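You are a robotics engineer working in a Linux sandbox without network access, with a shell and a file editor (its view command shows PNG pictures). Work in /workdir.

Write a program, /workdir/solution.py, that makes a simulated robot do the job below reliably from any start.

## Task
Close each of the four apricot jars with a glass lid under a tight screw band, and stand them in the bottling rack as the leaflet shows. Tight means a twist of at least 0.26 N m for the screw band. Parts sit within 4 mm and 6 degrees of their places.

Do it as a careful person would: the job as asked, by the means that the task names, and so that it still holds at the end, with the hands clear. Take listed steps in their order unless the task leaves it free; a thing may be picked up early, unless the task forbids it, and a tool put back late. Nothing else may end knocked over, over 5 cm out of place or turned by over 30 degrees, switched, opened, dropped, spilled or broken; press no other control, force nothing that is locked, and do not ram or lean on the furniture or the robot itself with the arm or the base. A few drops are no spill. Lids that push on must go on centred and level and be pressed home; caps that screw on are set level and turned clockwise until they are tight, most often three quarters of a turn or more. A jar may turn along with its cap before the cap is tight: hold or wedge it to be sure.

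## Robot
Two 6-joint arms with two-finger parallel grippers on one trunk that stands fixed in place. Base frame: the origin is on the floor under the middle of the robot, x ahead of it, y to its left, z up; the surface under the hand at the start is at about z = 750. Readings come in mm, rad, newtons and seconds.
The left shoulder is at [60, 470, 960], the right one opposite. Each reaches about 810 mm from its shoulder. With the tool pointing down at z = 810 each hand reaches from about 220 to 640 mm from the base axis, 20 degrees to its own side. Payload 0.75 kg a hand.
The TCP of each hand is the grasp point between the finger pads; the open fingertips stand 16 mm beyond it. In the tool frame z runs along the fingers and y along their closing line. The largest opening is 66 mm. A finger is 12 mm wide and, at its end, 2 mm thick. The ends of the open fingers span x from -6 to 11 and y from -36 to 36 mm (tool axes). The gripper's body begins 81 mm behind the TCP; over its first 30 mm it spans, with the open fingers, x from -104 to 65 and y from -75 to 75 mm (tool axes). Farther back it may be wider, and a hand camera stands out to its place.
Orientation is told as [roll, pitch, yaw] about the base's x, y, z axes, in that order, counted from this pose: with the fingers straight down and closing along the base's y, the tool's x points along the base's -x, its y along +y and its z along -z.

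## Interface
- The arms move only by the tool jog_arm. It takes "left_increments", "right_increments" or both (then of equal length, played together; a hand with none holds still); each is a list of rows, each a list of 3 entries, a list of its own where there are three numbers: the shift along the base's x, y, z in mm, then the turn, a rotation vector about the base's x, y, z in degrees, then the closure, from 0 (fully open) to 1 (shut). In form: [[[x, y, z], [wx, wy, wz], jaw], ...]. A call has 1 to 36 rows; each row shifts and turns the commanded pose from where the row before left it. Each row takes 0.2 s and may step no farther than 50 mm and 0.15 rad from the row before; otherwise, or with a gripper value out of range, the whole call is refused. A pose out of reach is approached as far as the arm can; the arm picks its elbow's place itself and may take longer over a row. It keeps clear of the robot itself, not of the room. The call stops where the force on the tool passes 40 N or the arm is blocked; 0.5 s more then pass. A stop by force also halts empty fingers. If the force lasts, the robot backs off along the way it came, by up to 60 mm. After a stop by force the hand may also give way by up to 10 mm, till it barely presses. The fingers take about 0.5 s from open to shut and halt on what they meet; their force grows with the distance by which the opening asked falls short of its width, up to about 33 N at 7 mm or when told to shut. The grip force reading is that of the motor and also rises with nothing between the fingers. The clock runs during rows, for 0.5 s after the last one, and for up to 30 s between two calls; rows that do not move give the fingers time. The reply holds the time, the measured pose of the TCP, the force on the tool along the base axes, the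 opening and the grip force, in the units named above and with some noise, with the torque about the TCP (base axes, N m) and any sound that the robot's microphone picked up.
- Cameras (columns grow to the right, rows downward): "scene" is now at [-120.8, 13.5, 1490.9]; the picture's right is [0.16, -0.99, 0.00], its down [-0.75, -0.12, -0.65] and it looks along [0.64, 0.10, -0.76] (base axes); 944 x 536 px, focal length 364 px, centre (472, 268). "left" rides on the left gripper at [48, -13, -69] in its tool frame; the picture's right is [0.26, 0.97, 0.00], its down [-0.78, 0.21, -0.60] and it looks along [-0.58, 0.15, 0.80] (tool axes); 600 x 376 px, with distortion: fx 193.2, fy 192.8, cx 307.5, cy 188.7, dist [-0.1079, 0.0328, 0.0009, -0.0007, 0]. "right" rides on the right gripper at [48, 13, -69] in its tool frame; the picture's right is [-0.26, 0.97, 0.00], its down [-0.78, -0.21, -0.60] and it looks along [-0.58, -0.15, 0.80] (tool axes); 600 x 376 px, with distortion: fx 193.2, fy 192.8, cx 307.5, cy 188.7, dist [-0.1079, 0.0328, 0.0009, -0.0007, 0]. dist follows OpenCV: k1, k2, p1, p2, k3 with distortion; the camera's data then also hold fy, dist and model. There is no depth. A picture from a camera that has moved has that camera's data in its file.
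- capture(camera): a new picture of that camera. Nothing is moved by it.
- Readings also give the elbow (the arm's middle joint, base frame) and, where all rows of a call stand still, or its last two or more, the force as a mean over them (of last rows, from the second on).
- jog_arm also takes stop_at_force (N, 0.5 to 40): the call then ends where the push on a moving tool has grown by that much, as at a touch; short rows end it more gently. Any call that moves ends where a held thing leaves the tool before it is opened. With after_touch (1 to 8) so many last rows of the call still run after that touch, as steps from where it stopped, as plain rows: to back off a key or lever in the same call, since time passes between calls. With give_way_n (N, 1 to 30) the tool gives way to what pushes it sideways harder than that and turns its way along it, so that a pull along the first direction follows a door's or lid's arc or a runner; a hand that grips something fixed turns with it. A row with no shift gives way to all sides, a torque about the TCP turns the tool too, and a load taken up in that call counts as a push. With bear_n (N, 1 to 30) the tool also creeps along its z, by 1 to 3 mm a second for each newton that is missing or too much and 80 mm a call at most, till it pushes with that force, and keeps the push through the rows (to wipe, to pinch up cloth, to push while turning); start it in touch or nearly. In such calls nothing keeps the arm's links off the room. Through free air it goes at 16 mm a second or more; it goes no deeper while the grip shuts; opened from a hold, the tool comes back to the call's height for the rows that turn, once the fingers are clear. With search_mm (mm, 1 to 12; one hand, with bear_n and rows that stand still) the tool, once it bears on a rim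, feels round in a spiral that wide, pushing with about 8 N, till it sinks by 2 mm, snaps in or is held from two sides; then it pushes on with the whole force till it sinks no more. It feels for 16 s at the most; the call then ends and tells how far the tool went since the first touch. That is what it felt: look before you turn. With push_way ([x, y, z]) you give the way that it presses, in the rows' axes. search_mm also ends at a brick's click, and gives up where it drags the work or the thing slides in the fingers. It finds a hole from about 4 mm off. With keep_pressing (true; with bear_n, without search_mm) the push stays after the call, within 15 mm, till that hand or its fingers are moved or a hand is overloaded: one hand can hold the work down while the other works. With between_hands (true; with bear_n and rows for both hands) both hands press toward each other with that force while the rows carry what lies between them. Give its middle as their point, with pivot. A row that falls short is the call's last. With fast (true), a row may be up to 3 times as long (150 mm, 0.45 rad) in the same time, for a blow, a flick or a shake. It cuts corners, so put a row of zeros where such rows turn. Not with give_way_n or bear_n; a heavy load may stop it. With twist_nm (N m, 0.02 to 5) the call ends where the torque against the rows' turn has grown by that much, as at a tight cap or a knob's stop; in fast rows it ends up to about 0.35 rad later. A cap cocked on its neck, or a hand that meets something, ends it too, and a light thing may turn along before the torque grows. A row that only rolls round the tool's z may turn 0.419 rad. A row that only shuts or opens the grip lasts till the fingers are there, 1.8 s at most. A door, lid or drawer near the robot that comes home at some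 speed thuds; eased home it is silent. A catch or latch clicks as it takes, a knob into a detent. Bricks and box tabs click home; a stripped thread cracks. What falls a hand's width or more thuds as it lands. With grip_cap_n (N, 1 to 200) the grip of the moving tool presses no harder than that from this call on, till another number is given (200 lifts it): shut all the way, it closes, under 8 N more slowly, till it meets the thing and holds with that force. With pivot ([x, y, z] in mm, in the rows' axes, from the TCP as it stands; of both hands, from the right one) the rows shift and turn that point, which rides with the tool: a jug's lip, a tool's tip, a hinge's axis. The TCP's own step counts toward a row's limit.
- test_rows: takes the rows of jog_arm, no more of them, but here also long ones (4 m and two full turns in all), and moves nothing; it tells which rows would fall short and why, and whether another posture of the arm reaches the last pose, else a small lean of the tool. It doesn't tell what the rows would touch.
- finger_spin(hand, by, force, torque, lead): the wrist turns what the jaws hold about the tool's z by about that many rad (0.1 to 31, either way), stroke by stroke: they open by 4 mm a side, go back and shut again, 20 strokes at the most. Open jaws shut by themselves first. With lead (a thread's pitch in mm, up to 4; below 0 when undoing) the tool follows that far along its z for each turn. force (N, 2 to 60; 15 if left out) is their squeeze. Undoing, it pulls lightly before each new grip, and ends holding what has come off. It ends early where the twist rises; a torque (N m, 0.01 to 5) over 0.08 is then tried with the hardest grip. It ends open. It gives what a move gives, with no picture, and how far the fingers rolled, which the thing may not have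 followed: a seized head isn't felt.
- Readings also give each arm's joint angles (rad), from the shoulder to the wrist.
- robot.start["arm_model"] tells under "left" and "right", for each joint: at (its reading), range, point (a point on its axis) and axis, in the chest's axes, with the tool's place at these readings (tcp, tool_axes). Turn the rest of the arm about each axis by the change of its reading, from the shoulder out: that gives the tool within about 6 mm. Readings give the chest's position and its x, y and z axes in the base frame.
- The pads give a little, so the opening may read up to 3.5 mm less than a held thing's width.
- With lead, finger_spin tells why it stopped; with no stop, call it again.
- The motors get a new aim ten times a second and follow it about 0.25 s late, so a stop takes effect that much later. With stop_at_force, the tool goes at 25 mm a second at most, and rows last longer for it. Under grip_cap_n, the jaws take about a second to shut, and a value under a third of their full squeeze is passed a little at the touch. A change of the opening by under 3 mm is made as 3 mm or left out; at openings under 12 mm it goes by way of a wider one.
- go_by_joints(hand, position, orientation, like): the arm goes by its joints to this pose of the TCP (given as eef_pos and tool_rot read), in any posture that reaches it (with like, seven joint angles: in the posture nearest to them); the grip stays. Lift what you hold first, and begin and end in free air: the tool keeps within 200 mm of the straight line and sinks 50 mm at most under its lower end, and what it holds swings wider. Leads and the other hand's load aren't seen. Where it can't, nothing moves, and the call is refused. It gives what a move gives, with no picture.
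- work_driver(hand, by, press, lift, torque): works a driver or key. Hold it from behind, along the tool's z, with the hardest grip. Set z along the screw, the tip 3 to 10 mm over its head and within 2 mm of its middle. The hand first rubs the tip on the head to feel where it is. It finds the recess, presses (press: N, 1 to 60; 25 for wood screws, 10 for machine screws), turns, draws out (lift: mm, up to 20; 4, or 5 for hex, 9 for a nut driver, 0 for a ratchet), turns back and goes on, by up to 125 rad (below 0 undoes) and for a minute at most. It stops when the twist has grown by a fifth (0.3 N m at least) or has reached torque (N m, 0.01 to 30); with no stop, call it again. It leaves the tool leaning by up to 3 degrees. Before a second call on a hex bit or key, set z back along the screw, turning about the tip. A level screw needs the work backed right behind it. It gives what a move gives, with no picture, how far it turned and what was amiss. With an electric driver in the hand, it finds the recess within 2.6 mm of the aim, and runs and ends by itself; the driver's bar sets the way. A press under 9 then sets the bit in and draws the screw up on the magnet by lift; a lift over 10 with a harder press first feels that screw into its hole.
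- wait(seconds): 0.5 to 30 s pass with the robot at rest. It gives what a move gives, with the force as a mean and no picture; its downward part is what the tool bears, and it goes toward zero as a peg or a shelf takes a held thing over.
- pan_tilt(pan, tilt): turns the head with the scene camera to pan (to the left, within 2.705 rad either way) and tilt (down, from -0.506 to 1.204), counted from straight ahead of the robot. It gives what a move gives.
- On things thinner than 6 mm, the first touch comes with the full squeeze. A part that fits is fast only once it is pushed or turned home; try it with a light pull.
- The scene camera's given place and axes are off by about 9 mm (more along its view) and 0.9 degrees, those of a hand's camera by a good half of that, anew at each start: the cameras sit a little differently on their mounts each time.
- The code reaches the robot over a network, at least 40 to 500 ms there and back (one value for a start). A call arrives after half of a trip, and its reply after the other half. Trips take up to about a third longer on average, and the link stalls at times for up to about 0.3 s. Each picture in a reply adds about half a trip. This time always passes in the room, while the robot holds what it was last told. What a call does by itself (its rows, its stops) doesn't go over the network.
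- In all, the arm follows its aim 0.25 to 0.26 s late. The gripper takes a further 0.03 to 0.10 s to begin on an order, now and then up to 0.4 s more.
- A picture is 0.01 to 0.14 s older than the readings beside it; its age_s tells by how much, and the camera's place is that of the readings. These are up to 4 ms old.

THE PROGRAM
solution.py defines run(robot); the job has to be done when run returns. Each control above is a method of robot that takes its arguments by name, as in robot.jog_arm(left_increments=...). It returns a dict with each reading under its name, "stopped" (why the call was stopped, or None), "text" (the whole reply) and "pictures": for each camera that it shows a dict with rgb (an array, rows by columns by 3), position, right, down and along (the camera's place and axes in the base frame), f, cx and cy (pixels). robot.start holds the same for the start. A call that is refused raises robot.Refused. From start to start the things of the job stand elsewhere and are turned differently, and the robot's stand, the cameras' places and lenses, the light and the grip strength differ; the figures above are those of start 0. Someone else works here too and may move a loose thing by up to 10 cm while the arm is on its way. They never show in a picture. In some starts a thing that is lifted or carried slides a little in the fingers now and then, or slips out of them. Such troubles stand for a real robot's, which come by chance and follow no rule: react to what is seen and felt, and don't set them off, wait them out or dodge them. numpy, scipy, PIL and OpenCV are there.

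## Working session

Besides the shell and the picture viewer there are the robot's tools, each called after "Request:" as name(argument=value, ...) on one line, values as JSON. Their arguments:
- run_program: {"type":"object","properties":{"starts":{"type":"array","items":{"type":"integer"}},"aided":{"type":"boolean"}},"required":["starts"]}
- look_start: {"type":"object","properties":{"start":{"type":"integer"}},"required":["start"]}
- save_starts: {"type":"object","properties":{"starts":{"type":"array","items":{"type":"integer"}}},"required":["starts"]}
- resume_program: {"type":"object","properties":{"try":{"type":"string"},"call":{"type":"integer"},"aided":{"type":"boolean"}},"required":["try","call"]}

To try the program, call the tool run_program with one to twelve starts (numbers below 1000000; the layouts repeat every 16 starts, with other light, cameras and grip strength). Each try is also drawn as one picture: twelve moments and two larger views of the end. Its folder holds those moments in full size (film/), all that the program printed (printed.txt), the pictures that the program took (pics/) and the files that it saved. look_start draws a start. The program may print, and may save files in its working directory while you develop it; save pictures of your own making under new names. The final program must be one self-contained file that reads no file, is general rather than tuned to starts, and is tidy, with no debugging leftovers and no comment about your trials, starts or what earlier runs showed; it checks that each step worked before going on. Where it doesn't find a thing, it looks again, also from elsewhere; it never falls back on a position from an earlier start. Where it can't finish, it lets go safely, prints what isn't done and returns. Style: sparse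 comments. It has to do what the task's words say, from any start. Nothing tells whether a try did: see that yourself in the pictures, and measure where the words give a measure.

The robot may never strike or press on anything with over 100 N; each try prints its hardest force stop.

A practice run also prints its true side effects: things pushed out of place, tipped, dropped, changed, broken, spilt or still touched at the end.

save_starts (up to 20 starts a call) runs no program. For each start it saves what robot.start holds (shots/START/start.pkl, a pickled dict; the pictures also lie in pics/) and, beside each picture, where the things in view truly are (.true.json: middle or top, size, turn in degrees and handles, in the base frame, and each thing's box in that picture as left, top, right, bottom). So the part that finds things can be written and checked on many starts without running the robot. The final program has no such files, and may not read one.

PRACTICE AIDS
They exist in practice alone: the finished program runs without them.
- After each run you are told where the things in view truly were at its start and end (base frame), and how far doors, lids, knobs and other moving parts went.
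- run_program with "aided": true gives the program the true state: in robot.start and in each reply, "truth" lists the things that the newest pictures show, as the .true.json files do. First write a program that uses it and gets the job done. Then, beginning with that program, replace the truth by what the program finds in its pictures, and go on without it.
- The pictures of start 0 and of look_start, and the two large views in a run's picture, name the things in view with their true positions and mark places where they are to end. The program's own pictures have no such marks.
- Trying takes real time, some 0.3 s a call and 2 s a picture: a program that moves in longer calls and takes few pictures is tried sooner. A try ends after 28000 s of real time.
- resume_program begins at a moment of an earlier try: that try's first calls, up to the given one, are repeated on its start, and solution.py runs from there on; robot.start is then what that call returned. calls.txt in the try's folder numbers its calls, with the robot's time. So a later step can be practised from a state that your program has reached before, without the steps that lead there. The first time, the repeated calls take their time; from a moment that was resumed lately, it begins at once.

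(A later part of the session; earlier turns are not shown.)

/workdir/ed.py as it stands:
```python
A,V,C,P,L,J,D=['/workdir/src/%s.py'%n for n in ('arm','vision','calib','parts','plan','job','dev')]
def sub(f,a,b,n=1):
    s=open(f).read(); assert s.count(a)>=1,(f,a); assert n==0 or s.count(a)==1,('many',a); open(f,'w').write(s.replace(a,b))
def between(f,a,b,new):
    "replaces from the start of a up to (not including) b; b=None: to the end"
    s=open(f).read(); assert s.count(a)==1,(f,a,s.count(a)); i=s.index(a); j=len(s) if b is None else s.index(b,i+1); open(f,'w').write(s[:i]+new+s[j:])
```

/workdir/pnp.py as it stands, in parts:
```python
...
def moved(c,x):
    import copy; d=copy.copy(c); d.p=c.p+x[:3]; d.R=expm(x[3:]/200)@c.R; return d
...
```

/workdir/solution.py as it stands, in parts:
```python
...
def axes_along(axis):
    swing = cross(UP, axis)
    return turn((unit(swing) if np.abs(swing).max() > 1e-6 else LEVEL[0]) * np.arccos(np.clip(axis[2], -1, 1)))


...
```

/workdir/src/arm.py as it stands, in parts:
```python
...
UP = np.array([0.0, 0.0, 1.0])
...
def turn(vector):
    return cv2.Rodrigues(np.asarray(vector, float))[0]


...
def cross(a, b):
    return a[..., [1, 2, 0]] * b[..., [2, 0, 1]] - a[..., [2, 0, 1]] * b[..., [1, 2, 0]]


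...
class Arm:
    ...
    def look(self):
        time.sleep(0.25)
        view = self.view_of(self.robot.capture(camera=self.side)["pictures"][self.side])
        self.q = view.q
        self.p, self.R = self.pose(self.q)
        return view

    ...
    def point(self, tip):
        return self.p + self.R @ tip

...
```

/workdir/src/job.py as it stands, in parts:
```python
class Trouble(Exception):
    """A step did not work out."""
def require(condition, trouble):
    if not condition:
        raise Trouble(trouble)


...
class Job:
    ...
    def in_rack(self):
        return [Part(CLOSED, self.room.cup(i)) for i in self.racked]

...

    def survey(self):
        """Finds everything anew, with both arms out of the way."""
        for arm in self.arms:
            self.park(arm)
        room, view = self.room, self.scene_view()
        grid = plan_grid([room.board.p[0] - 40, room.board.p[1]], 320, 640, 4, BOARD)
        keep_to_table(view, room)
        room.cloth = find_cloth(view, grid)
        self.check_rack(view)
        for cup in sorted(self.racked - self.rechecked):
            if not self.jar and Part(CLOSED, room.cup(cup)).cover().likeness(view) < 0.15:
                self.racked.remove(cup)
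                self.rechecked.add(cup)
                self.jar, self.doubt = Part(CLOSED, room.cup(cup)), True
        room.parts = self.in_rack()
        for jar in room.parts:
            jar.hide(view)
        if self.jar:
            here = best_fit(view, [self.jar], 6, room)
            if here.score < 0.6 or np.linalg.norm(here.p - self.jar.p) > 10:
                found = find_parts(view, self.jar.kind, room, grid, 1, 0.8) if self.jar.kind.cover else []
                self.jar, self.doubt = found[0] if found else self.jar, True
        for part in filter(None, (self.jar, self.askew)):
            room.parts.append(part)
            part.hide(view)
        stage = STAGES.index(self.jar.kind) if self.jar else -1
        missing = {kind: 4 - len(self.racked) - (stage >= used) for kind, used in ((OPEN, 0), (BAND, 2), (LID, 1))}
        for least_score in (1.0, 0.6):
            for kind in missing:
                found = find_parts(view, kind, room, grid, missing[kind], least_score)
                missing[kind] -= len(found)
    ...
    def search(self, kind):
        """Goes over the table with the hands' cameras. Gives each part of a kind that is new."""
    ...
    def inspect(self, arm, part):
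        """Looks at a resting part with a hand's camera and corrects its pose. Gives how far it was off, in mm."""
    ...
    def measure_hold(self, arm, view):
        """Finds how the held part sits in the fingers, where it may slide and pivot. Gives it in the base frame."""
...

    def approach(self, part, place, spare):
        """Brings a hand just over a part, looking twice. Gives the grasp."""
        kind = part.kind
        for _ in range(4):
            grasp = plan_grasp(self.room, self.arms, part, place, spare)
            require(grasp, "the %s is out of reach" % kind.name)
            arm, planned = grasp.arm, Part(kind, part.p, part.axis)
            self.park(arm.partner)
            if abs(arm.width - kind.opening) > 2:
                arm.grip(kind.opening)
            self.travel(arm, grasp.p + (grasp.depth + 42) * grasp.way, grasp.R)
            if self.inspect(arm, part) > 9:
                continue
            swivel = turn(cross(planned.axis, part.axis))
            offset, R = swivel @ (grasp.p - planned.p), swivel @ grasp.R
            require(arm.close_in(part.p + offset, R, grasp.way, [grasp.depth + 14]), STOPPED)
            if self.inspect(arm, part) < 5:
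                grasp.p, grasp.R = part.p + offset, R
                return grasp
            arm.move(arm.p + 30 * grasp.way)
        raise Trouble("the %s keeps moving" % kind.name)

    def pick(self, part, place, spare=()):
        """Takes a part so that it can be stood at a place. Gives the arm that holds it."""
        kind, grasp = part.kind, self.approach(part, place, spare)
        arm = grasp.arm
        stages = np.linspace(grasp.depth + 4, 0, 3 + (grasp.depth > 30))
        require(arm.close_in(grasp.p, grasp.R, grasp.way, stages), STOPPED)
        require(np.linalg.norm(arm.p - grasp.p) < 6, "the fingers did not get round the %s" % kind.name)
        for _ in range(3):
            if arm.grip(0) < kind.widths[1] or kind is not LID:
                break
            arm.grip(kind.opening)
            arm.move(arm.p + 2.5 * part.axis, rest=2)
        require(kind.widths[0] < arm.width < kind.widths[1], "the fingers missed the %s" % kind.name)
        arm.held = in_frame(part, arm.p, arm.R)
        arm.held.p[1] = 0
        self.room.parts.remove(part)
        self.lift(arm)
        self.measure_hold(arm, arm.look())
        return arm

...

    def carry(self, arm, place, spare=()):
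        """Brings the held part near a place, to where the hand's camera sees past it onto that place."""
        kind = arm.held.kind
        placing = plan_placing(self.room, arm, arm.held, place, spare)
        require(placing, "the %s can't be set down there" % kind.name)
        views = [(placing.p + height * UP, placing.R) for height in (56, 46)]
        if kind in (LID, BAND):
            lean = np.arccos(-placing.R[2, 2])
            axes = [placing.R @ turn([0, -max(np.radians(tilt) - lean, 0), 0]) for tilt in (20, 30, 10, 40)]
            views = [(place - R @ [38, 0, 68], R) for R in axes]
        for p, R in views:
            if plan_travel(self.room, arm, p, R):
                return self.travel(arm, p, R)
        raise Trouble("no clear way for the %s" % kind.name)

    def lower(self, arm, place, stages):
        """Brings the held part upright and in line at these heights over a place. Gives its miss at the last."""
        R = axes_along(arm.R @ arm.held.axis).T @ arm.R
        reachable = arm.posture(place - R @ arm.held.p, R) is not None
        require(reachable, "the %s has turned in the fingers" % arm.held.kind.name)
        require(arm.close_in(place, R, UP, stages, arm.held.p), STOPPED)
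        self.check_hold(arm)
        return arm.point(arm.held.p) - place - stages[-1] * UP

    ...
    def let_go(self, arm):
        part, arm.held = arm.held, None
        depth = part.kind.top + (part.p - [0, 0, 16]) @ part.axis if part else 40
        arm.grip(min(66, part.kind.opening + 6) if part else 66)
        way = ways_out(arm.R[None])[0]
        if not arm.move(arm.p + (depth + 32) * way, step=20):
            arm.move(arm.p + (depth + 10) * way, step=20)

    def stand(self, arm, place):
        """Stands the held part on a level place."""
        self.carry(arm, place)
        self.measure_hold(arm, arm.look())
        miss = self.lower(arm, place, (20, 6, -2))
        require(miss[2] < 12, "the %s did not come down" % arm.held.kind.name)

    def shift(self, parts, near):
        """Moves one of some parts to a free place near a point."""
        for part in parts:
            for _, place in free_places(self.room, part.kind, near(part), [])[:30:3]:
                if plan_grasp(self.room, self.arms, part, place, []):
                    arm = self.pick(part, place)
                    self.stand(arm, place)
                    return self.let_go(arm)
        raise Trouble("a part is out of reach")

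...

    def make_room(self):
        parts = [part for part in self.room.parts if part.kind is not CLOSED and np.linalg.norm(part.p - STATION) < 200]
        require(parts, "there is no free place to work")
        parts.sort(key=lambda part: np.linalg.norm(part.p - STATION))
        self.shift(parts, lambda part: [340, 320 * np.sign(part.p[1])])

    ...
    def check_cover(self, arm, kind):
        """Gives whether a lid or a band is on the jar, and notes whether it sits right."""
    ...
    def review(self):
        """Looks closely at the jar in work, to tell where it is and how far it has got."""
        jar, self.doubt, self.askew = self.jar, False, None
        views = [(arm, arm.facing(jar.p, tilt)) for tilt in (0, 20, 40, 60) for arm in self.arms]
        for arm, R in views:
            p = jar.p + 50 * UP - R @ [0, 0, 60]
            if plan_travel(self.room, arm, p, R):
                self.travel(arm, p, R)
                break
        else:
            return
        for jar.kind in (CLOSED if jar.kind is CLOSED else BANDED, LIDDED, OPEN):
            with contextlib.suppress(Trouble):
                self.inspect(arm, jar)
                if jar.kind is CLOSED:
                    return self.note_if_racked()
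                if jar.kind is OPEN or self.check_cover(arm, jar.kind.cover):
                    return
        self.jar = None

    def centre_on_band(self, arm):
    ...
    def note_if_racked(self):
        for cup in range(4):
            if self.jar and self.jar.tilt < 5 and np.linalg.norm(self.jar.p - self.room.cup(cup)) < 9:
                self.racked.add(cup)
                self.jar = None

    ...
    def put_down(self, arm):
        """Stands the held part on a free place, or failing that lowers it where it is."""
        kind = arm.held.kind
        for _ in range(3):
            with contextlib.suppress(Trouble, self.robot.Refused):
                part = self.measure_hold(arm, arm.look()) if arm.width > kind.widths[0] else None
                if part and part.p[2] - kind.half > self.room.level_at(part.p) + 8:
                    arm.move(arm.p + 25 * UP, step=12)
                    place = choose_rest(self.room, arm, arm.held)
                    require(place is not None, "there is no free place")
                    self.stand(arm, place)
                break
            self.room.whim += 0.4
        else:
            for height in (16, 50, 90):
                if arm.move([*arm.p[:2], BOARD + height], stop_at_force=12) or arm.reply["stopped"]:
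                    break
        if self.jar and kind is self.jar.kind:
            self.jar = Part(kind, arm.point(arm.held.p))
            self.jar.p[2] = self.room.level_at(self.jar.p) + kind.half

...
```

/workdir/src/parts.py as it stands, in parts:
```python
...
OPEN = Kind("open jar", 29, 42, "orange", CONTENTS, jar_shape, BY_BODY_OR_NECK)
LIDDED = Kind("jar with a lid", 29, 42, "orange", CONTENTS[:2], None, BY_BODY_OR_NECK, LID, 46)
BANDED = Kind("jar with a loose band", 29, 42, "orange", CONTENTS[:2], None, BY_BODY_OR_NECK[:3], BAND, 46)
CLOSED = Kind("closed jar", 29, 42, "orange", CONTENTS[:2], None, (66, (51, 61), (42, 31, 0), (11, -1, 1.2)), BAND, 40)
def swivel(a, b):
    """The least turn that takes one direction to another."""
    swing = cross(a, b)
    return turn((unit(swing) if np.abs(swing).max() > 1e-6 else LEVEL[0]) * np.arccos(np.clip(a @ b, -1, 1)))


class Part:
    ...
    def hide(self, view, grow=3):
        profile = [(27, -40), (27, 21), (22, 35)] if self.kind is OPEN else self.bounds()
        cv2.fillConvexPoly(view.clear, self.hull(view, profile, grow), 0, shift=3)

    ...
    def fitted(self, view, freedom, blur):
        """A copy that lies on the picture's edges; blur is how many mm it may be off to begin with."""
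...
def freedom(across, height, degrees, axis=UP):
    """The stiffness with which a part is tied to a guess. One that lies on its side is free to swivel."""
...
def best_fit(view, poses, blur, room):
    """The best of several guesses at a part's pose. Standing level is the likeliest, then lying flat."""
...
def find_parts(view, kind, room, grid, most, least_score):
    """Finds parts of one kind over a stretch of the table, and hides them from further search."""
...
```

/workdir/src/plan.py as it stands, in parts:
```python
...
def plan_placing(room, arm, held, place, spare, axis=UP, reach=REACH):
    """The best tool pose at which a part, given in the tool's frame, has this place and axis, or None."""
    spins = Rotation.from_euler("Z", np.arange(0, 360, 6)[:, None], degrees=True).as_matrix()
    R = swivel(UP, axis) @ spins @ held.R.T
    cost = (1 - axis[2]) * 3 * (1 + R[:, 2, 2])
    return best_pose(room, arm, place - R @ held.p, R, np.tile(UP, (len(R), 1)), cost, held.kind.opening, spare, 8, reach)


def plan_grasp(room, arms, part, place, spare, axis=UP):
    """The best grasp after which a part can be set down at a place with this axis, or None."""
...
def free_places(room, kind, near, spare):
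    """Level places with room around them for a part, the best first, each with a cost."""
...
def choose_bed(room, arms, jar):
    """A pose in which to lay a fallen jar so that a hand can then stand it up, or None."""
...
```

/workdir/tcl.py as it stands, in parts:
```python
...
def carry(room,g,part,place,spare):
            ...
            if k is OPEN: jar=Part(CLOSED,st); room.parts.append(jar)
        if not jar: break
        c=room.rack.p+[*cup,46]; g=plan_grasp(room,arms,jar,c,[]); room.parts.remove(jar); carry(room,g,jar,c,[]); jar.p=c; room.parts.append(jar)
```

```bash
cd /workdir && cat src/dev.py src/drop.py && cat sm.sh && cat src/arm.py
```

```text
import pickle, traceback
np.set_printoptions(suppress=True, precision=1, linewidth=220)
LOG = open('log.txt', 'w'); FITS = []; DEV = dict(truth=[], all=[], clock=0, n=0, job=None, B=None)
def say(*a): print('%4d' % DEV['clock'], '#%d' % DEV['n'], *a, file=LOG, flush=True)
class Spy:
    def __init__(s, robot): s.r = robot; s.start = robot.start; s.Refused = robot.Refused
    def __getattr__(s, name):
        def call(**k):
            try: o = getattr(s.r, name)(**k)
            except s.Refused as e: say('   refused', name, str(e)[:150]); raise
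            DEV['n'] += 1; DEV['clock'] = o.get('clock', DEV['clock'])
            if o.get('truth'): DEV['truth'] = o['truth']
            x = [l[:160] for l in o.get('text', '').split('\n') if l and not l.startswith(('clock', 'left_', 'right_', 'chest', 'head', 'left joints', 'right joints'))]
            if name != 'capture' and (o.get('stopped') or any('sound' in l or 'hear' in l or 'out of reach' in l for l in x)): say('   reply', name, str(o.get('stopped'))[:90], [l for l in x if 'sound' in l or 'hear' in l or 'out of reach' in l])
            return o
        return call
def truth_near(kind, p):
    job = DEV['job']; word = {'glass lid': 'lid', 'screw band': 'band'}.get(kind.name, 'jar')
    l = [t for t in DEV['truth'] if t['name'].endswith(word)]
    if not l or DEV['B'] is None or not job.room: return ''
    b = job.room.board; P = [b.p + b.R @ (np.array(t['centre']) - DEV['B']) for t in l]; i = np.argmin([np.linalg.norm(x - p) for x in P])
    return '%s err %s T%d y%d' % (word, p - P[i], l[i]['tilt'], l[i]['yaw'])
def pdesc(p): return '%s %s T%.0f s%.2f %s' % (p.kind.name, p.p, p.tilt, p.score, truth_near(p.kind, p.p))
def wrap(cls, name, before=None, after=None):
    f = getattr(cls, name)
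    def g(*a, **k):
        m = before(*a, **k) if before else None
        try: r = f(*a, **k)
        except Trouble as e:
            if not hasattr(e, 'told'): e.told = 1; say('!! TROUBLE in', name, e)
            raise
        if after: after(r, m, *a, **k)
        return r
    setattr(cls, name, g)
def keep(tag, arm, part):
    v = DEV['view']; FITS.append(dict(tag=tag, n=DEV['n'], side=arm.side, pic=DEV['pic'], p=v.p, R=v.R, white=v.white, clear=np.packbits(v.clear), kind=part.kind.name, pp=part.p, axis=part.axis, truth=DEV['truth'], tool=(arm.p, arm.R), width=arm.width, board=(DEV['job'].room.board.p, DEV['job'].room.board.R)))
def on_view(r, m, arm, picture): DEV['view'] = r; DEV['pic'] = picture; DEV['clear0'] = r.clear.copy()
wrap(Arm, 'view_of', after=on_view)
_insp = Job.inspect
def _inspect(j, arm, part):
    try: return _insp(j, arm, part)
    except Trouble: keep('failed', arm, part); raise
Job.inspect = _inspect
wrap(Job, 'inspect', after=lambda r, m, j, arm, part: (say('  inspect', arm.side[0], pdesc(part), 'change %.1f' % r), keep('inspect', arm, part)))
wrap(Job, 'measure_hold', after=lambda r, m, j, arm, view: (say('  hold', arm.side[0], 'w%.1f' % arm.width, arm.held.p, np.degrees(arm.held.axis[:2]), pdesc(r)), keep('hold', arm, r)))
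wrap(Job, 'find_cover', after=lambda r, m, j, arm, *a: (say('  cover', arm.side[0], 'off', r.p - j.jar.p, pdesc(r), '|', truth_near(OPEN, j.jar.p)), keep('cover', arm, r)))
def on_survey(r, m, j):
    def one(p):
        t = truth_near(p.kind, p.p); e = [float(x) for x in t[t.find('[') + 1:t.find(']')].split()] if t else [0]; tt = int(t.split(' T')[-1].split()[0]) if t else p.tilt
        return '%s(%d,%d%s)%.1f%s' % (p.kind.name.split()[-1][0] if not p.kind.cover else 'J', *p.p[:2], ',T%d' % p.tilt if p.tilt > 1 else '', p.score, '<BAD e%d T%d>' % (np.linalg.norm(e), tt) if np.linalg.norm(e) > 10 or abs(tt - p.tilt) > 12 else '')
    say('survey', ' '.join(map(one, j.room.parts)), 'DOUBT' * j.doubt, 'racked', ['%.2f/%.2f' % (p.evidence(DEV['scene']), p.cover().likeness(DEV['scene'])) for p in j.in_rack() if DEV['scene'].clear.fill(1) is None])
wrap(Job, 'survey', after=on_survey)
wrap(Job, 'scene_view', after=lambda r, m, j: DEV.update(scene=r))
wrap(Job, 'pick', before=lambda j, part, *a: say('pick', pdesc(part)))
wrap(Job, 'lower', after=lambda r, m, j, arm, place, *a: say('  lowered', arm.side[0], a[0][-1], 'miss', r, 'lag', arm.lag, 'lean %.0f' % np.degrees(np.arccos(-arm.R[2, 2]))))
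wrap(Arm, 'grip', after=lambda r, m, arm, o: o == 0 and say('  grip', arm.side[0], r, arm.p))
wrap(Arm, 'roll', before=lambda arm, d, **k: arm.q[5], after=lambda r, m, arm, d, **k: k and say('  roll %.1f to %.0f lag %.1f' % (np.degrees(arm.q[5] - m), np.degrees(arm.q[5]), np.degrees(arm.aim[5] - arm.q[5])), arm.p, 'Tz', arm.reply[arm.side + '_wrist_torque'][2], truth_near(BAND, DEV['job'].jar.p + 40 * UP), truth_near(OPEN, DEV['job'].jar.p)))
wrap(Job, 'check_cover', after=lambda r, m, j, *a: (not r or j.askew) and say('!! COVER', r, j.askew and 'askew'))
wrap(Job, 'review', before=lambda j: say('review'), after=lambda r, m, j: say('reviewed', j.jar and pdesc(j.jar)))
wrap(Job, 'shift', before=lambda j, *a: say('!! shift'))
_settle = settle
def settle(view, *a):
    r = _settle(view, *a)
    if hasattr(view, 'arm'): say('  rack share %.2f' % r, a[0].p - DEV['job'].room.rack.p)
    return r
wrap(Job, 'prepare', after=lambda r, m, j: say('prepared', [a.trim for a in j.arms], j.room.board.p - DEV['B'] if DEV['B'] is not None else j.room.board.p))
for _n in ('fetch_jar', 'put_on', 'tighten', 'rack_jar', 'travel', 'step', 'choose', 'put_down', 'approach', 'hold_jar', 'screw', 'carry', 'lift', 'stand', 'bring_nearer', 'make_room'): wrap(Job, _n)
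def checkpoint(j):
    r = j.room; f = lambda p: p and (p.kind.name, p.p.tolist(), p.axis.tolist())
    print(repr(dict(n=DEV['n'], trim=[a.trim.tolist() for a in j.arms], aim=[a.aim.tolist() for a in j.arms], white=[a.white.tolist() for a in j.arms], mount=[[m.tolist() for m in a.mount] for a in j.arms], eye=[e.tolist() for e in j.eye], span=[float(x) for x in r.span],
        fx=[(x.p.tolist(), x.R.tolist()) for x in (r.board, r.rack)], jar=f(j.jar), racked=sorted(j.racked), B=None if DEV['B'] is None else DEV['B'].tolist())), file=open('states.txt', 'a'))
wrap(Job, 'step', before=checkpoint)
def restore(j):
    S = STATE; K = {k.name: k for k in (OPEN, LIDDED, BANDED, CLOSED)}; f = lambda x: x and Part(K[x[0]], x[1], x[2]); A = np.array
    for i, a in enumerate(j.arms): a.trim, a.white, a.mount = A(S['trim'][i]), A(S['white'][i]), tuple(map(A, S['mount'][i])); a.read(a.reply); a.aim = np.array(S['aim'][i]) if 'aim' in S else a.q + a.lead(a.q, 0); a.jaw = 1 - a.width / 66 if a.width < 63 else 0.0
    j.eye = tuple(map(A, S['eye'])); j.room = Room(*[Fixture(s, x[0], A(x[1])) for s, x in zip((board_shape, rack_shape), S['fx'])]); j.room.span = S['span']
    j.jar = f(S['jar']); j.racked = set(S['racked']); DEV['B'] = S['B'] and A(S['B'])
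    j.room.parts = [*j.in_rack(), *filter(None, [j.jar])]
_run = run
def run(robot):
    b = [t for t in robot.start.get('truth', []) if 'board' in t['name']]
    if b: DEV['B'] = np.array(b[0]['centre']) + [0, 0, 6.]
    wrap(Job, '__init__', after=lambda r, m, j, *a: DEV.update(job=j))
    spy = Spy(robot)
    if 'STATE' in globals():
        Job.prepare = restore; DEV['n'] = STATE['n']
        spy.start = dict(robot.start, pictures={s: spy.capture(camera=s)['pictures'][s] for s in ('left', 'right')})
    try: _run(spy)
    except Exception as e: say(repr(e), [(f.name, f.lineno) for f in traceback.extract_tb(e.__traceback__) if f.name != 'g']); print('FAILED', repr(e))
    finally: pickle.dump(FITS, open('fits.pkl', 'wb')); pickle.dump(MOVES, open('moves.pkl', 'wb')); say('end')
wrap(Arm, 'line', after=lambda r, m, arm, p, *a: r is None and say('  NO LINE', arm.side, arm.p, p, np.degrees(arm.q)))
VERBOSE = False
def _mv(r, m, arm, p, R=None, *a, **k):
    if VERBOSE: say('    move', arm.side[0], 'from', m, 'to', np.asarray(p), 'miss', arm.p - p, 'ang %.1f' % (0 if R is None else np.degrees(np.linalg.norm(turn_of(arm.R @ R.T)))), 'q', np.degrees(arm.q), 'F', arm.reply[arm.side + '_wrist_force'], r)
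wrap(Arm, 'move', before=lambda arm, *a, **k: arm.p, after=_mv)
wrap(Arm, 'swing', after=lambda r, m, arm, goal, *a: VERBOSE and say('    swing', arm.side[0], arm.p, 'miss', arm.p - arm.pose(goal)[0], 'q', np.degrees(arm.q), r))
wrap(Job, 'hands_off', before=lambda j: say('hands off'))
MOVES = []
def _rd(r, m, arm, reply):
    if hasattr(arm, 'aim'): MOVES.append(dict(side=arm.side, t=reply['clock'], n=DEV['n'], aim=arm.aim.copy(), q=arm.q.copy(), raw=np.array(reply[arm.side + '_joint angles'])[JOINTS], load=arm.held.kind.mass if arm.held else 0, w=arm.width, stopped=bool(reply.get('stopped')), F=reply[arm.side + '_wrist_force'], T=reply[arm.side + '_wrist_torque'], tag=DEV.get('tag')))
wrap(Arm, 'read', after=_rd)
wrap(Arm, 'close_in', after=lambda r, m, arm, target, R, way, stages, tip=(0, 0, 0): not arm.held and stages[-1] == 0 and say('  closed in', arm.side[0], 'miss', arm.p - target, 'lag', arm.lag, 'lean %.0f' % np.degrees(np.arccos(-arm.R[2, 2]))))

_rng = np.random.default_rng()
DROPS = []
_swing = Arm.swing
class Enough(Exception): pass
def _drop_swing(arm, goal, splits=2):
    if DEV['clock'] > 1750: raise Enough()
    job = DEV['job']
    if arm.held and splits == 2 and len(DROPS) < 4 and DEV['clock'] > (DROPS[-1] + 200 if DROPS else 0) and _rng.random() < (0.5 if arm.held.kind is CLOSED else 0.25):
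        s = _rng.uniform(0.15, 0.9)
        _swing(arm, arm.q + s * (goal - arm.q))
        at = arm.held.carried_to(arm.p, arm.R); DROPS.append(DEV['clock'])
        arm.jaw = 0.0 if arm.held.kind is not LID else 0.3; arm.jog([], rest=3); arm.jaw = 1.0; arm.jog([], rest=4)
        say('!! DROP', arm.held.kind.name, at.p, 'height %.0f' % (at.p[2] - at.kind.half - job.room.level_at(at.p)), 'w', arm.width, 'rack', job.room.rack.p)
        DEV['dropped'] = at
        return False
    return _swing(arm, goal, splits)
Arm.swing = _drop_swing
def _after_drop(r, m, j):
    at = DEV.pop('dropped', None)
    if at:
        word = {'glass lid': 'lid', 'screw band': 'band'}.get(at.kind.name, 'jar')
        say('!! LANDED', [(np.round(t['centre']).astype(int).tolist(), t['tilt']) for t in DEV['truth'] if t['name'].endswith(word)])
wrap(Job, 'survey', after=_after_drop)
#!/bin/bash
# usage: sm.sh RUNPREFIX : anomalies of each try
for d in /workdir/runs/$1*/; do echo "== $(basename $d) $(tail -1 $d/log.txt) $(cat $d/printed.txt | cut -c1-150)"; grep -a "!!\|reply\|Error\|NO LINE\|review" $d/log.txt | grep -av "torque grew" | cut -c1-${2:-150} | head -${3:-14}; done
import contextlib
import copy
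import itertools
import time

import cv2
import numpy as np
from scipy.spatial import cKDTree
from scipy.spatial.transform import Rotation

UP = np.array([0.0, 0.0, 1.0])
TOOL_DOWN = np.diag([-1.0, 1.0, -1.0])
JOINTS = [0, 1, 3, 4, 5, 6]
FINGER_OUTLINE = np.array([(9, 4, 18), (9, -1, 18), (-8, -1, 18), (-8, 4, 18), (20, 20, -25), (-22, -1, -35)], float)


def turn(vector):
    return cv2.Rodrigues(np.asarray(vector, float))[0]


def turn_of(matrix):
    return Rotation.from_matrix(matrix).as_rotvec()


def unit(v):
    return v / (np.linalg.norm(v, axis=-1, keepdims=True) + 1e-12)


def cross(a, b):
    return a[..., [1, 2, 0]] * b[..., [2, 0, 1]] - a[..., [2, 0, 1]] * b[..., [1, 2, 0]]


class Chain:
    """Kinematics of one arm."""

    def __init__(self, model, chest):
        self.at = np.array(model["at"])[JOINTS]
        self.low, self.high = np.array(model["range"])[JOINTS].T
        self.points = np.array(model["point"])[JOINTS] + chest
        self.axes = unit(np.array(model["axis"])[JOINTS])
        self.tcp = np.array(model["tcp"]) + chest
        self.tool = Rotation.from_matrix(np.array(model["tool_axes"]).T).as_matrix()
        self.shoulder = self.points[1]

    def frames(self, q):
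        R, t = np.eye(3), np.zeros(3)
        points, axes = np.empty((6, 3)), np.empty((6, 3))
        for i, point in enumerate(self.points):
            points[i], axes[i] = R @ point + t, R @ self.axes[i]
            R = R @ turn(self.axes[i] * (q[i] - self.at[i]))
            t = points[i] - R @ point
        return R @ self.tcp + t, R @ self.tool, points, axes

    def pose(self, q):
        return self.frames(q)[:2]

    def solve(self, p, R, q, offset=0):
        for _ in range(40):
            p1, R1, points, axes = self.frames(q)
            miss = np.r_[p - p1, 200 * turn_of(R @ R1.T)]
            if np.abs(miss).max() < 0.02:
                break
            J = np.vstack([cross(axes, p1 - points).T, 200 * axes.T])
            step = np.linalg.solve(J.T @ J + 4 * np.eye(6), J.T @ miss)
            step *= min(1, 0.3 / np.abs(step).max())
            q = np.clip(q + step, self.low + offset + 0.01, self.high + offset - 0.01)
        return q, np.abs(miss).max() < 0.5

    def weight(self, q, load=0.0):
        """Rough gravity torque on each joint, N m, with a load in kg."""
        p, R, points, axes = self.frames(q)
        moment = np.zeros((6, 3))
        for last, mass, middle in ((1, 0.8, (points[1] + points[2]) / 2), (2, 1.0, (points[2] + points[4]) / 2),
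                                   (4, 0.9, (points[4] + p) / 2 - 20 * R[:, 2]), (4, load, p)):
            moment[:last + 1] += mass * cross(middle - points[:last + 1], -UP)
        return 0.00981 * (moment * axes).sum(1)


class Arm:
    """One arm, steered by the true pose of its tool against the friction of its joints."""

    def __init__(self, robot, side):
        self.robot, self.side = robot, side
        self.sign = 1 if side == "left" else -1
        self.chain = Chain(robot.start["arm_model"][side], np.array(robot.start["chest position"]))
        self.trim = np.zeros(12)
        self.white = np.array([5, 0.04, 0.12])
        self.partner = self.held = None
        self.jaw, self.lag = 0.0, np.zeros(3)
        self.read(robot.start)
        self.aim = self.q + self.lead(self.q, 0)
        view = View(robot.start["pictures"][side])
        self.mount = (view.p - self.p) @ self.R, self.R.T @ view.R

    def read(self, reply):
        self.reply = reply
        p = np.array(reply[self.side + "_eef_pos"], float)
        R = Rotation.from_euler("xyz", reply[self.side + "_tool_rot"]).as_matrix() @ TOOL_DOWN
        self.q = self.chain.solve(p, R, np.array(reply[self.side + "_joint angles"])[JOINTS])[0]
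        self.width = reply[self.side + "_grip_width"]
        self.p, self.R = self.pose(self.q)

    def pose(self, q):
        return self.chain.pose(q + self.trim[:6] / LEVER)

    def camera(self, q):
        """The true pose of the hand's camera at these joint readings, and its twist for each trim."""
        p, R, points, axes = self.chain.frames(q + self.trim[:6] / LEVER)
        place, axes_in_tool = twisted(*self.mount, self.trim[6:])
        eye = p + R @ place
        joints = np.vstack([cross(axes, eye - points).T / LEVER, axes.T])
        return eye, R @ axes_in_tool, np.hstack([joints, np.kron(np.eye(2), R)])

    def view_of(self, picture):
        view = View(picture)
        R = view.R @ self.mount[1].T
        view.arm, view.q = self, self.chain.solve(view.p - R @ self.mount[0], R, self.q)[0]
        view.balance(self.white)
        self.locate(view)
        return view

    def locate(self, view):
        """Gives a view its camera's true pose and masks the fingers in it."""
        view.p, view.R, _ = self.camera(view.q)
        view.clear[:] = 1
        p, R = self.pose(view.q)
        for side in (-1, 1):
            corners = view.pixels((FINGER_OUTLINE + [0, self.width / 2, 0]) * [1, side, 1] @ R.T + p)
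            rays = corners[[0, 2]] + 900 * unit(corners[4:] - corners[[0, 2]])
            cv2.fillConvexPoly(view.clear, cv2.convexHull(np.int32(np.vstack([corners[:4], rays]))), 0)

    def look(self):
        time.sleep(0.25)
        view = self.view_of(self.robot.capture(camera=self.side)["pictures"][self.side])
        self.q = view.q
        self.p, self.R = self.pose(self.q)
        return view

    def solve(self, p, R, seed):
        offset = self.trim[:6] / LEVER
        q, found = self.chain.solve(p, R, seed + offset, offset)
        return q - offset, found and q[2] > 0.25

    def posture(self, p, R):
        """Joint readings for a pose with the forearm rolled as little as may be, or None."""
        away, ahead = p - self.chain.shoulder, R[:, 2] - R[:, 0]
        heading = np.arctan2(away[1], away[0])
        spin = (np.arctan2(ahead[1], ahead[0]) - heading + np.pi) % (2 * np.pi) - np.pi
        for bend in (1.0, -0.7):
            q, found = self.solve(p, R, np.array([-self.sign * heading, 0.5, 1.2, 0, bend, self.sign * 0.92 * spin]))
            if found and abs(q[3]) < 1.75:
                return q
        return None

    def strain(self, q):
        """The torque of the arm's own weight on its shoulder, N m."""
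        return abs(self.chain.weight(q)[1])

    def lead(self, q, way):
        """How far the aim has to lead each joint, against gravity and friction, to move it one way (+1, -1 or 0)."""
        weight = self.chain.weight(q, self.held.kind.mass if self.held else 0)
        friction = np.array([1.8, 10.5 + 1.15 * abs(weight[1]), 6.2, 1, 2.2, 1.2])
        return (way * friction - weight * [0, 3.0, 1.7, 0, 5.5, 0]) / 1000

    def facing(self, p, tilt=0.0, spin=0.0):
        """Tool axes at p: fingers leaning away from the shoulder by tilt, turned about the vertical by spin."""
        away = np.asarray(p)[:2] - self.chain.shoulder[:2]
        heading = np.arctan2(away[1], away[0]) + np.radians(spin)
        return turn(UP * heading) @ turn([0, -np.radians(tilt), 0]) @ TOOL_DOWN

    def order(self, control, **arguments):
        """Runs one of the robot's controls. Gives whether it ran to its end."""
        reply = control(**arguments)
        for arm in (self, self.partner):
            arm.read(reply)
        if reply["stopped"]:
            self.aim = self.q
        elif "out of reach" in reply["text"]:
            self.aim = self.q + self.lead(self.q, 0)
        else:
            return True
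        return False

    def jog(self, rows, rest=0, **options):
        rows = rows + [[[0, 0, 0], [0, 0, 0], self.jaw]] * rest
        return self.order(self.robot.jog_arm, **{self.side + "_increments": rows}, **options)

    def steer(self, aim):
        """Takes a new aim for the joints. Gives the rows that lead there."""
        (p0, R0), (p1, R1), self.aim = self.chain.pose(self.aim), self.chain.pose(aim), aim
        shift, spin = p1 - p0, turn_of(R1 @ R0.T)
        n = int(max(np.linalg.norm(shift) / 49, np.linalg.norm(spin) / 0.147)) + 1
        return [[(shift / n).tolist(), np.degrees(spin / n).tolist(), self.jaw]] * n

    def follow(self, path, rest=0, **options):
        """Plays joint waypoints, taking up each joint's dead band where it turns round."""
        q = self.q
        while path:
            rows = []
            while path and len(rows) < 27:
                goal = path.pop(0)
                moving = np.abs(goal - q) > 0.0005
                rows += self.steer(np.where(moving, goal + self.lead(goal, np.sign(goal - q)), self.aim))
                q = np.where(moving, goal, q)
            if not self.jog(rows, 0 if path else rest, **options):
                return False
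        return True

    def swing(self, goal, splits=2):
        """Goes straight through joint space."""
        if not self.follow([self.q + 0.02 * (goal - self.q)]):
            return False
        before, self.aim, self.lag = self.aim, goal + self.lead(goal, np.sign(goal - self.q)), np.zeros(3)
        p, R = self.chain.pose(self.aim)
        angles = Rotation.from_matrix(R @ TOOL_DOWN).as_euler("xyz")
        try:
            return self.order(self.robot.go_by_joints, hand=self.side, position=p.tolist(), orientation=angles.tolist(),
                              like=np.insert(goal, 2, 0).tolist())
        except self.robot.Refused:
            self.aim = before
            return splits > 0 and self.swing((self.q + goal) / 2, splits - 1) and self.swing(goal, splits - 1)

    def roll(self, angle, rest=0, **options):
        """Turns the last joint alone, as near to an angle as its range allows."""
        others = self.aim[:5]
        goal = np.r_[self.q[:5], np.clip(angle, self.chain.low[5] + 0.06, self.chain.high[5] - 0.06)]
        count = int(abs(goal[5] - self.q[5]) / 0.14) + 1
        free = self.follow(list(np.linspace(self.q, goal, count + 1)[1:]), rest, **options)
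        if "torque" in (self.reply["stopped"] or ""):
            self.aim = np.r_[others, self.q[5]]
        return free

    def line(self, p, R, step=30.0):
        """Joint waypoints of a straight move that slows toward its end."""
        shift, spin = p - self.p, turn_of(R @ self.R.T)
        n = int(max(np.linalg.norm(shift) / step, np.linalg.norm(spin) / 0.12)) + 1
        parts = list(np.arange(1, n) / n) + ([1 - 0.35 / n, 1 - 0.08 / n] if n > 1 else []) + [1]
        q, path = self.q, []
        for s in parts:
            q, found = self.solve(self.p + s * shift, turn(s * spin) @ self.R, q)
            if not found:
                return None
            path.append(q)
        return path

    def move(self, p, R=None, step=30.0, rest=0, **options):
        path = self.line(np.asarray(p, float), self.R if R is None else R, step)
        return bool(path) and self.follow(path, rest, **options)

    def point(self, tip):
        return self.p + self.R @ tip

    def close_in(self, target, R, way, stages, tip=(0, 0, 0)):
        """Brings a point of the tool toward a target in stages, each of which makes up for the last one's miss."""
        for back in stages:
            if not self.move(target + back * way + self.lag - R @ tip, R, 14, rest=2):
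                return False
            miss = target + back * way - self.point(tip)
            self.lag = np.clip(self.lag + 0.8 * miss, -5, 5)
        return True

    def grip(self, opening):
        """Works the fingers, with each joint aimed at the middle of its dead band so that it doesn't creep."""
        rows = self.steer(self.q + self.lead(self.q, 0))
        self.jaw = float(np.clip(1 - opening / 66, 0, 1))
        self.jog(rows, rest=2)
        return self.width
```

```bash
cd /workdir && cat > e.py <<'EOF'
from ed import *
sub(J,'''        room.parts = self.in_rack()
        for jar in room.parts:
            jar.hide(view)
        if self.jar:
            here = best_fit(view, [self.jar], 6, room)
            if here.score < 0.6 or np.linalg.norm(here.p - self.jar.p) > 10:
                found = find_parts(view, self.jar.kind, room, grid, 1, 0.8) if self.jar.kind.cover else []
                self.jar, self.doubt = found[0] if found else self.jar, True
''','''        earlier, room.parts = room.parts, self.in_rack()
        for jar in room.parts:
            jar.hide(view)
        if self.jar:
            self.follow_jar(view, grid, [part for part in earlier if part.kind is OPEN and part is not self.jar])
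''')
sub(J,'''    def survey(self):
''','''    def follow_jar(self, view, grid, others):
        """Finds the jar in work again if it has fallen or been moved."""
        here = best_fit(view, [self.jar], 6, self.room)
        if here.score > 0.6 and np.linalg.norm(here.p - self.jar.p) < 10:
            return
        mask, self.doubt = view.clear.copy(), True
        if self.jar.kind.cover:
            for other in others:
                if other.fitted(view, freedom(3, 0.05, 0.05), 3).score > other.score - 0.3:
                    other.hide(view)
            found = find_parts(view, self.jar.kind, self.room, grid, 2, 0.8)
            self.jar = max(found, key=lambda part: part.score, default=self.jar)
        view.clear = mask

    def survey(self):
''')
sub(J,'def approach(self, part, place, spare):','def approach(self, part, place, spare, axis):')
sub(J,'grasp = plan_grasp(self.room, self.arms, part, place, spare)\n','grasp = plan_grasp(self.room, self.arms, part, place, spare, axis)\n')
sub(J,'''            swivel = turn(cross(planned.axis, part.axis))
            offset, R = swivel @ (grasp.p - planned.p), swivel @ grasp.R
''','''            change = swivel(planned.axis, part.axis)
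            offset, R = change @ (grasp.p - planned.p), change @ grasp.R
''')
sub(J,'''    def pick(self, part, place, spare=()):
        """Takes a part so that it can be stood at a place. Gives the arm that holds it."""
        kind, grasp = part.kind, self.approach(part, place, spare)
''','''    def pick(self, part, place, spare=(), axis=UP):
        """Takes a part so that it can be set down at a place with this axis. Gives the arm that holds it."""
        kind, grasp = part.kind, self.approach(part, place, spare, axis)
''')
sub(J,'def carry(self, arm, place, spare=()):','def carry(self, arm, place, spare=(), axis=UP):')
sub(J,'placing = plan_placing(self.room, arm, arm.held, place, spare)\n','placing = plan_placing(self.room, arm, arm.held, place, spare, axis)\n')
sub(J,'''    def lower(self, arm, place, stages):
        """Brings the held part upright and in line at these heights over a place. Gives its miss at the last."""
        R = axes_along(arm.R @ arm.held.axis).T @ arm.R
''','''    def lower(self, arm, place, stages, axis=UP):
        """Brings the held part in line at these heights over a place. Gives its miss at the last."""
        R = swivel(arm.R @ arm.held.axis, axis) @ arm.R
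''')
between(J,'    def stand(self, arm, place):','    def make_room','''    def set_down(self, arm, place, axis=UP):
        """Brings the held part to rest on a level place."""
        self.carry(arm, place, (), axis)
        self.measure_hold(arm, arm.look())
        miss = self.lower(arm, place, (20, 6, -2), axis)
        require(miss[2] < 12, "the %s did not come down" % arm.held.kind.name)

    def shift(self, parts, aside):
        """Moves one of some parts to a free place this far off the middle. A fallen jar may have to stay on its side."""
        for part in parts:
            places = free_places(self.room, part.kind, [340, aside * np.sign(part.p[1])], [])[:30:3]
            goal = next((Part(part.kind, p) for _, p in places if plan_grasp(self.room, self.arms, part, p, [])), None)
            if not goal and part.kind.mass and part.tilt > 40:
                goal = choose_bed(self.room, self.arms, part)
            if goal:
                arm = self.pick(part, goal.p, (), goal.axis)
                self.set_down(arm, goal.p, goal.axis)
                part.p, part.axis = goal.p, goal.axis
                return self.let_go(arm)
        raise Trouble("a part is out of reach")

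    def bring_nearer(self, kind):
        parts = [part for part in self.room.parts if part.kind is kind and part is not self.jar]
        require(parts, "no %s was found" % kind.name)
        self.shift(parts, 120)

''')
sub(J,"self.shift(parts, lambda part: [340, 320 * np.sign(part.p[1])])","self.shift(parts, 320)")
sub(J,'''        if not jar:
            return self.bring_nearer(OPEN)
        arm = self.pick(jar, station)
        self.jar = Part(jar.kind, station)
        self.stand(arm, station)
''','''        if not jar:
            return self.bring_nearer(OPEN)
        if self.jar and not plan_grasp(self.room, self.arms, jar, station, []):
            return self.shift([jar], 120)
        arm = self.pick(jar, station)
        self.jar = Part(jar.kind, station)
        self.set_down(arm, station)
''')
sub(J,"                    self.stand(arm, place)\n","                    self.set_down(arm, place)\n")
sub(J,'''        for jar.kind in (CLOSED if jar.kind is CLOSED else BANDED, LIDDED, OPEN):
            with contextlib.suppress(Trouble):
                self.inspect(arm, jar)
                if jar.kind is CLOSED:
                    return self.note_if_racked()
                if jar.kind is OPEN or self.check_cover(arm, jar.kind.cover):
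                    return
        self.jar = None
''','''        for jar.kind in [CLOSED] if jar.kind is CLOSED else [BANDED, LIDDED, OPEN]:
            with contextlib.suppress(Trouble):
                self.inspect(arm, jar)
                if jar.kind is CLOSED:
                    return self.note_if_racked()
                if jar.kind is OPEN or self.check_cover(arm, jar.kind.cover):
                    return
        self.room.parts = [part for part in self.room.parts if part is not jar and part.tilt < 40]
        self.jar = next(self.search(CLOSED), jar) if jar.kind is CLOSED else None
''')
sub(J,'''        if self.jar and kind is self.jar.kind:
            self.jar = Part(kind, arm.point(arm.held.p))
''','''        if kind is OPEN:
            self.jar = None
        elif kind.mass:
            self.jar = Part(kind, arm.point(arm.held.p))
''')
sub(D,"'lift', 'stand',","'lift', 'set_down',")
EOF
python3 e.py && cat dset.py tcl.py tcar.py tsv2.py tplan.py lib.py | cut -c1-260
```

```text
# head views taken right after each forced drop, with the true poses
from rv import *
import re
def lying_axis(t,T):
    a=np.radians(t['yaw']+90); return np.array([np.cos(a),np.sin(a),0])
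def cases():
    out=[]
    for d in sorted(glob.glob('runs/054*')):
        run=d[5:]; log=open(d+'/log.txt').read().split('\n'); S=[eval(l) for l in open(d+'/states.txt')]
        for i,l in enumerate(log):
            if '!! DROP' in l and 'jar' in l:
                land=next(x for x in log[i:] if 'LANDED' in x); n=int(land.split('#')[1].split()[0]); k=max(j for j,s in enumerate(S) if s['n']<=n)
                out.append(dict(run=run,n=n,k=k,kind=CLOSED if 'closed' in l else OPEN,at=np.array(l.split('[')[1].split(']')[0].split(),float),jars=eval(land.split('LANDED')[1])))
    return out
def head(c):
    j,S=state(c['run'],c['k']); j.room.span=S['span']; v=View(pic(pic_of(c['run'],c['n']))); v.p,v.R=j.eye=tuple(map(np.array,S['eye'])); v.balance(board_colour(v,j.room.board)); j.B=np.array(S['B'])
    j.racked=set(S['racked']); return j,v
def world(j,p): return j.room.board.p+j.room.board.R@(np.array(p)-j.B)
if __name__=='__main__':
    ims=[];lab=[]
    for c in cases():
        j,v=head(c); L=[x for x in c['jars'] if x[1]>5]
        if not L: continue
        p=min(L,key=lambda x:np.linalg.norm((x[0]-c['at'])[:2]))[0]; u=np.int32(v.pixels(world(j,p)))
        im=(255*(np.pad(v.rgb,((50,50),(50,50),(0,0)))/255.)**0.7).astype(np.uint8)
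        ims.append(im[u[1]+10:u[1]+90,u[0]+5:u[0]+95]); lab.append('%s %d %s'%(c['run'][-3:],c['n'],c['kind'].name[0]))
    sheet(ims,6,scale=2.5,labels=lab)
import sys; layouts=list(map(int,sys.argv[1:])); sys.argv=sys.argv[:1]
from tplan import *
import lib
arms[0].partner,arms[1].partner=arms[1],arms[0]
def setpose(a,p,R,w=66): a.q=a.posture(p,R); a.p,a.R=a.pose(a.q); a.width=w
def carry(room,g,part,place,spare):
    arm=g.arm; o=arm.partner; p=o.chain.shoulder+[250,120*o.sign,40]; setpose(o,p,o.facing(p))
    j=Job.__new__(Job); j.room=room; arm.held=in_frame(part,g.p,g.R); setpose(arm,g.p,g.R,part.kind.widths[1]-4)
    p=g.p+32*UP; setpose(arm,p,g.R,arm.width); out=[]
    for mode in (0,8000):
        lib.STALL=mode; got=[]; j.travel=lambda arm,p,R: got.append((plan_travel(room,arm,p,R),p,R))
        try: j.carry(arm,place,spare)
        except Trouble as e: out.append(str(e)); continue
        (rise,route,fall),p,R=got[0]; first=arm.solve(arm.p+rise*UP,arm.R,arm.q)[0]; goal=arm.posture(p,R)
        path=joint_path([first]+route); P,Rs=map(np.array,zip(*map(arm.pose,path))); gaps=np.minimum(*room.gaps(P,Rs,hand_balls(arm.width,arm.held)))
        low=arm.posture(p-56*UP,R)
        out.append('r%3d f%3d n%d gap %2.0f top %3.0f sh+%4.1f,%4.1f'%(rise,fall,len(route),gaps.min(),P[:,2].max()-p[2],np.degrees(route[-1][1]-goal[1]),np.degrees(goal[1]-min(arm.posture(p-k*UP,R)[1] for k in(0,15,30,45,56)))))
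    print(s,arm.side[0],place[:2].round(),'lean %2.0f strain %.2f elbow %2.0f'%(np.degrees(np.arccos(-R[2,2])),arm.strain(goal),np.degrees(goal[2])),' | '.join(out) if out[0]!=out[1] else out[0])
    arm.held=None
for s in layouts:
    room=room_of(s)
    for cup in CUPS:
        st=choose_station(room,arms,[]); jar=None
        for k,dz in ((OPEN,0),(LID,46),(BAND,46)):
            sp=[jar]*(jar is not None); p=most_urgent(room,arms,k,st+UP*dz,sp)
            if not p: continue
            room.parts.remove(p)
            if k is OPEN: jar=Part(CLOSED,st); room.parts.append(jar)
        if not jar: break
        c=room.rack.p+[*cup,46]; g=plan_grasp(room,arms,jar,c,[]); room.parts.remove(jar); carry(room,g,jar,c,[]); jar.p=c; room.parts.append(jar)
import sys; layouts=list(map(int,sys.argv[1:])); sys.argv=sys.argv[:1]
from tplan import *
arms[0].partner,arms[1].partner=arms[1],arms[0]
def setpose(a,p,R,w=66): a.q=a.posture(p,R); a.p,a.R=a.pose(a.q); a.width=w
import lib
new=lib.detours
old=lambda room,arm,goal:[(500*a,-np.array([0,a,0,0,0,0])) for a in (0,.15,.35)]
ST={0:[],1:[]}; tracks=[]
def carry(room,g,part,place,spare):
    arm=g.arm; o=arm.partner; p=o.chain.shoulder+[250,120*o.sign,40]; setpose(o,p,o.facing(p))
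    j=Job.__new__(Job); j.room=room; arm.held=in_frame(part,g.p,g.R); setpose(arm,g.p,g.R,part.kind.widths[1]-4)
    p=g.p+35*UP+j.way_in(arm,part,9.7)
    if arm.posture(p,g.R) is None: print('no lift'); return
    setpose(arm,p,g.R,arm.width)
    for mode,f in enumerate((old,new)):
        lib.detours=f; got=[]; j.travel=lambda arm,p,R: got.append((plan_travel(room,arm,p,R),p,R)); t=time.time()
        try: j.carry(arm,place,spare)
        except Trouble as e: print(mode,e); continue
        (rise,route,fall),p,R=got[0]; first=arm.solve(arm.p+rise*UP,arm.R,arm.q)[0]
        tr_=np.array([arm.held.carried_to(*arm.pose(x)).p for x in joint_path([first]+route)]); d=np.linalg.norm(np.diff(tr_[:,:2],axis=0),axis=1)
        far=np.linalg.norm((tr_-place)[1:,:2],axis=1)>60
        if part.kind is not CLOSED: ST[mode].append((time.time()-t,tr_[:,2].max()-part.kind.half-762,d.sum(),d@(far&(room.thing_gap(tr_[1:]*[1,1,0]+UP*817,25,())<0)),d@(box_gap(tr_[1:]*[1,1,0]+UP*762,room.rack.p,room.rack.R,[88,88,9])<0),tr_[:,0].min()))
        tracks.append((mode,tr_,[(q.p.copy(),q.kind.radius) for q in room.parts],room.rack.p))
    arm.held=None
for s in layouts:
    room=room_of(s)
    for cup in CUPS:
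        if not any(p.kind is OPEN for p in room.parts): break
        st=choose_station(room,arms,[]); jar=None
        for k,dz in ((OPEN,0),(LID,46),(BAND,46)):
            sp=[jar]*(jar is not None); p=most_urgent(room,arms,k,st+UP*dz,sp)
            if not p: continue
            g=plan_grasp(room,arms,p,st+UP*dz,sp); room.parts.remove(p); carry(room,g,p,st+UP*dz,sp)
            if k is OPEN: jar=Part(CLOSED,st); room.parts.append(jar)
        if not jar: break
        c=room.rack.p+[*cup,46]; g=plan_grasp(room,arms,jar,c,[]); room.parts.remove(jar); carry(room,g,jar,c,[]); jar.p=c; room.parts.append(jar)
for m in ST: a=np.array(ST[m]); print(m,len(a),'time,height,length,over tall,over rack,minx mean',a.mean(0),'max',a.max(0),'min x',a[:,5].min())
pickle.dump(tracks,open('/tmp/tracks.pkl','wb'))
from rv import *
for d in sorted(glob.glob(sys.argv[1])):
    run=d[5:]; j,v=scene(run,2); S=eval(open(d+'/states.txt').readline()); j.room.span=S['span']
    T=json.load(open(f'shots/{int(run.split("start")[1])%16}/pics/000_scene.true.json')); T=T['things'] if isinstance(T,dict) else T
    j.park=lambda a:0; j.scene_view=lambda: v; j.survey(); board=j.room.board
    B=np.array(tr(T,'board')[0]['centre'])+[0,0,6.]; out=''
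    for p in j.room.parts:
        l=tr(T,p.kind.name.split()[-1]); E=[np.linalg.norm(board.p+board.R@(t['centre']-B)-p.p) for t in l]
        t=l[np.argmin(E)]
        if min(E)>8 or abs(t['tilt']-p.tilt)>10 or t['tilt']>10 or p.score<1: out+=' [%s e%.0f T%.0f/%d s%.2f]'%(p.kind.name.split()[-1],min(E),p.tilt,t['tilt'],p.score)
    print(run,len(j.room.parts),out)
from lib import *
from lay import things
D=pickle.load(open('runs/017_start37/cal.pkl','rb')); rb=Rb(dict(D['start'],pictures=D['first'])); arms=[Arm(rb,'left'),Arm(rb,'right')]
def room_of(s):
    T=things(s); B=np.array(tr(T,'board')[0]['centre'])+[0,0,6.]
    room=Room(Fixture(board_shape,B,LEVEL),Fixture(rack_shape,B-[15,0,0],LEVEL))
    for n,k in (('jar',OPEN),('lid',LID),('band',BAND)):
        for t in tr(T,n):
            p=np.array(t['centre']); ax=UP
            if t['tilt']>2:
                out=over_board(room.board,p)[1]; ax=turn(cross(UP,out)*np.radians(t['tilt']))@UP
                if k is OPEN and s%16==13: ax=np.array([0.05,-1.,0])*(1 if s==13 else -1)
            room.parts.append(Part(k,p,unit(ax)))
    g=plan_grid(B+[21,-514,0],120,80,20,0).reshape(-1,3); d=np.minimum(130-abs(g[:,0]-B[0]-21),90-abs(g[:,1]-B[1]+514)); g[:,2]=TABLE+np.minimum(20+1.2*d,115); room.cloth=g
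    return room
def desc(g,part):
    if not g: return 'NONE(%d,%d,T%d)'%(*part.p[:2],part.tilt)
    return '%s%.1f/p%d'%(g.arm.side[0],g.cost,np.degrees(np.arccos(np.clip(-g.R[:,2]@part.axis,-1,1))))+('T%d'%part.tilt if part.tilt>2 else '')
for s in map(int,sys.argv[1:]):
    room=room_of(s); out=''; t=time.time()
    for cup in CUPS:
        jars=[p for p in room.parts if p.kind is OPEN]
        if not jars: break
        st=choose_station(room,arms,[])
        if st is None: out+=' NO STATION'; break
        h=plan_screwing(room,arms,st,[]); out+=' | (%d,%d %s%.1f)'%(*st[:2],h.arm.side[0],h.cost); jar=None
        for k,dz in ((OPEN,0),(LID,46),(BAND,46)):
            L=[p for p in room.parts if p.kind is k]
            if not L: continue
            p=most_urgent(room,arms,k,st+UP*dz,[jar]*(jar is not None)) or L[0]; g=plan_grasp(room,arms,p,st+UP*dz,[jar]*(jar is not None)); out+=' '+desc(g,p); room.parts.remove(p)
            if k is OPEN: jar=Part(CLOSED,st); room.parts.append(jar)
        c=room.rack.p+[*cup,46]; g=plan_grasp(room,arms,jar,c,[]); out+=' '+desc(g,jar); jar.p=c
    print(s,'t%.0f'%(time.time()-t),out)
import pickle,sys,glob,time,json
from v import sheet
for f in ('arm','vision','calib','parts','plan','job'):
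    try: src=open(f'/workdir/src/{f}.py').read()
    except FileNotFoundError: continue
    exec(compile(src,f'src/{f}.py','exec'))
np.set_printoptions(suppress=True,precision=2,linewidth=220)
def overlay(view,items,k=1,gamma=0.7):
    im=cv2.resize((255*(view.rgb/255.)**gamma).astype(np.uint8),None,fx=k,fy=k,interpolation=cv2.INTER_CUBIC)
    for shape,p,R in items:
        for tone,o in shape((view.p-p)@R):
            if len(o):
              for u in view.pixels(o[:,0]@R.T+p):
                if 0<=u[0]<view.rgb.shape[1] and 0<=u[1]<view.rgb.shape[0]: cv2.circle(im,(int((u[0]+.5)*k),int((u[1]+.5)*k)),1 if k>1 else 0,(0,255,0) if tone not in('rim','any') else (255,0,255),-1)
    return im
class Rb:
    def __init__(s,start): s.start=start
def tr(truth,n): return [t for t in truth if t['name'].split()[-1]==n]
```

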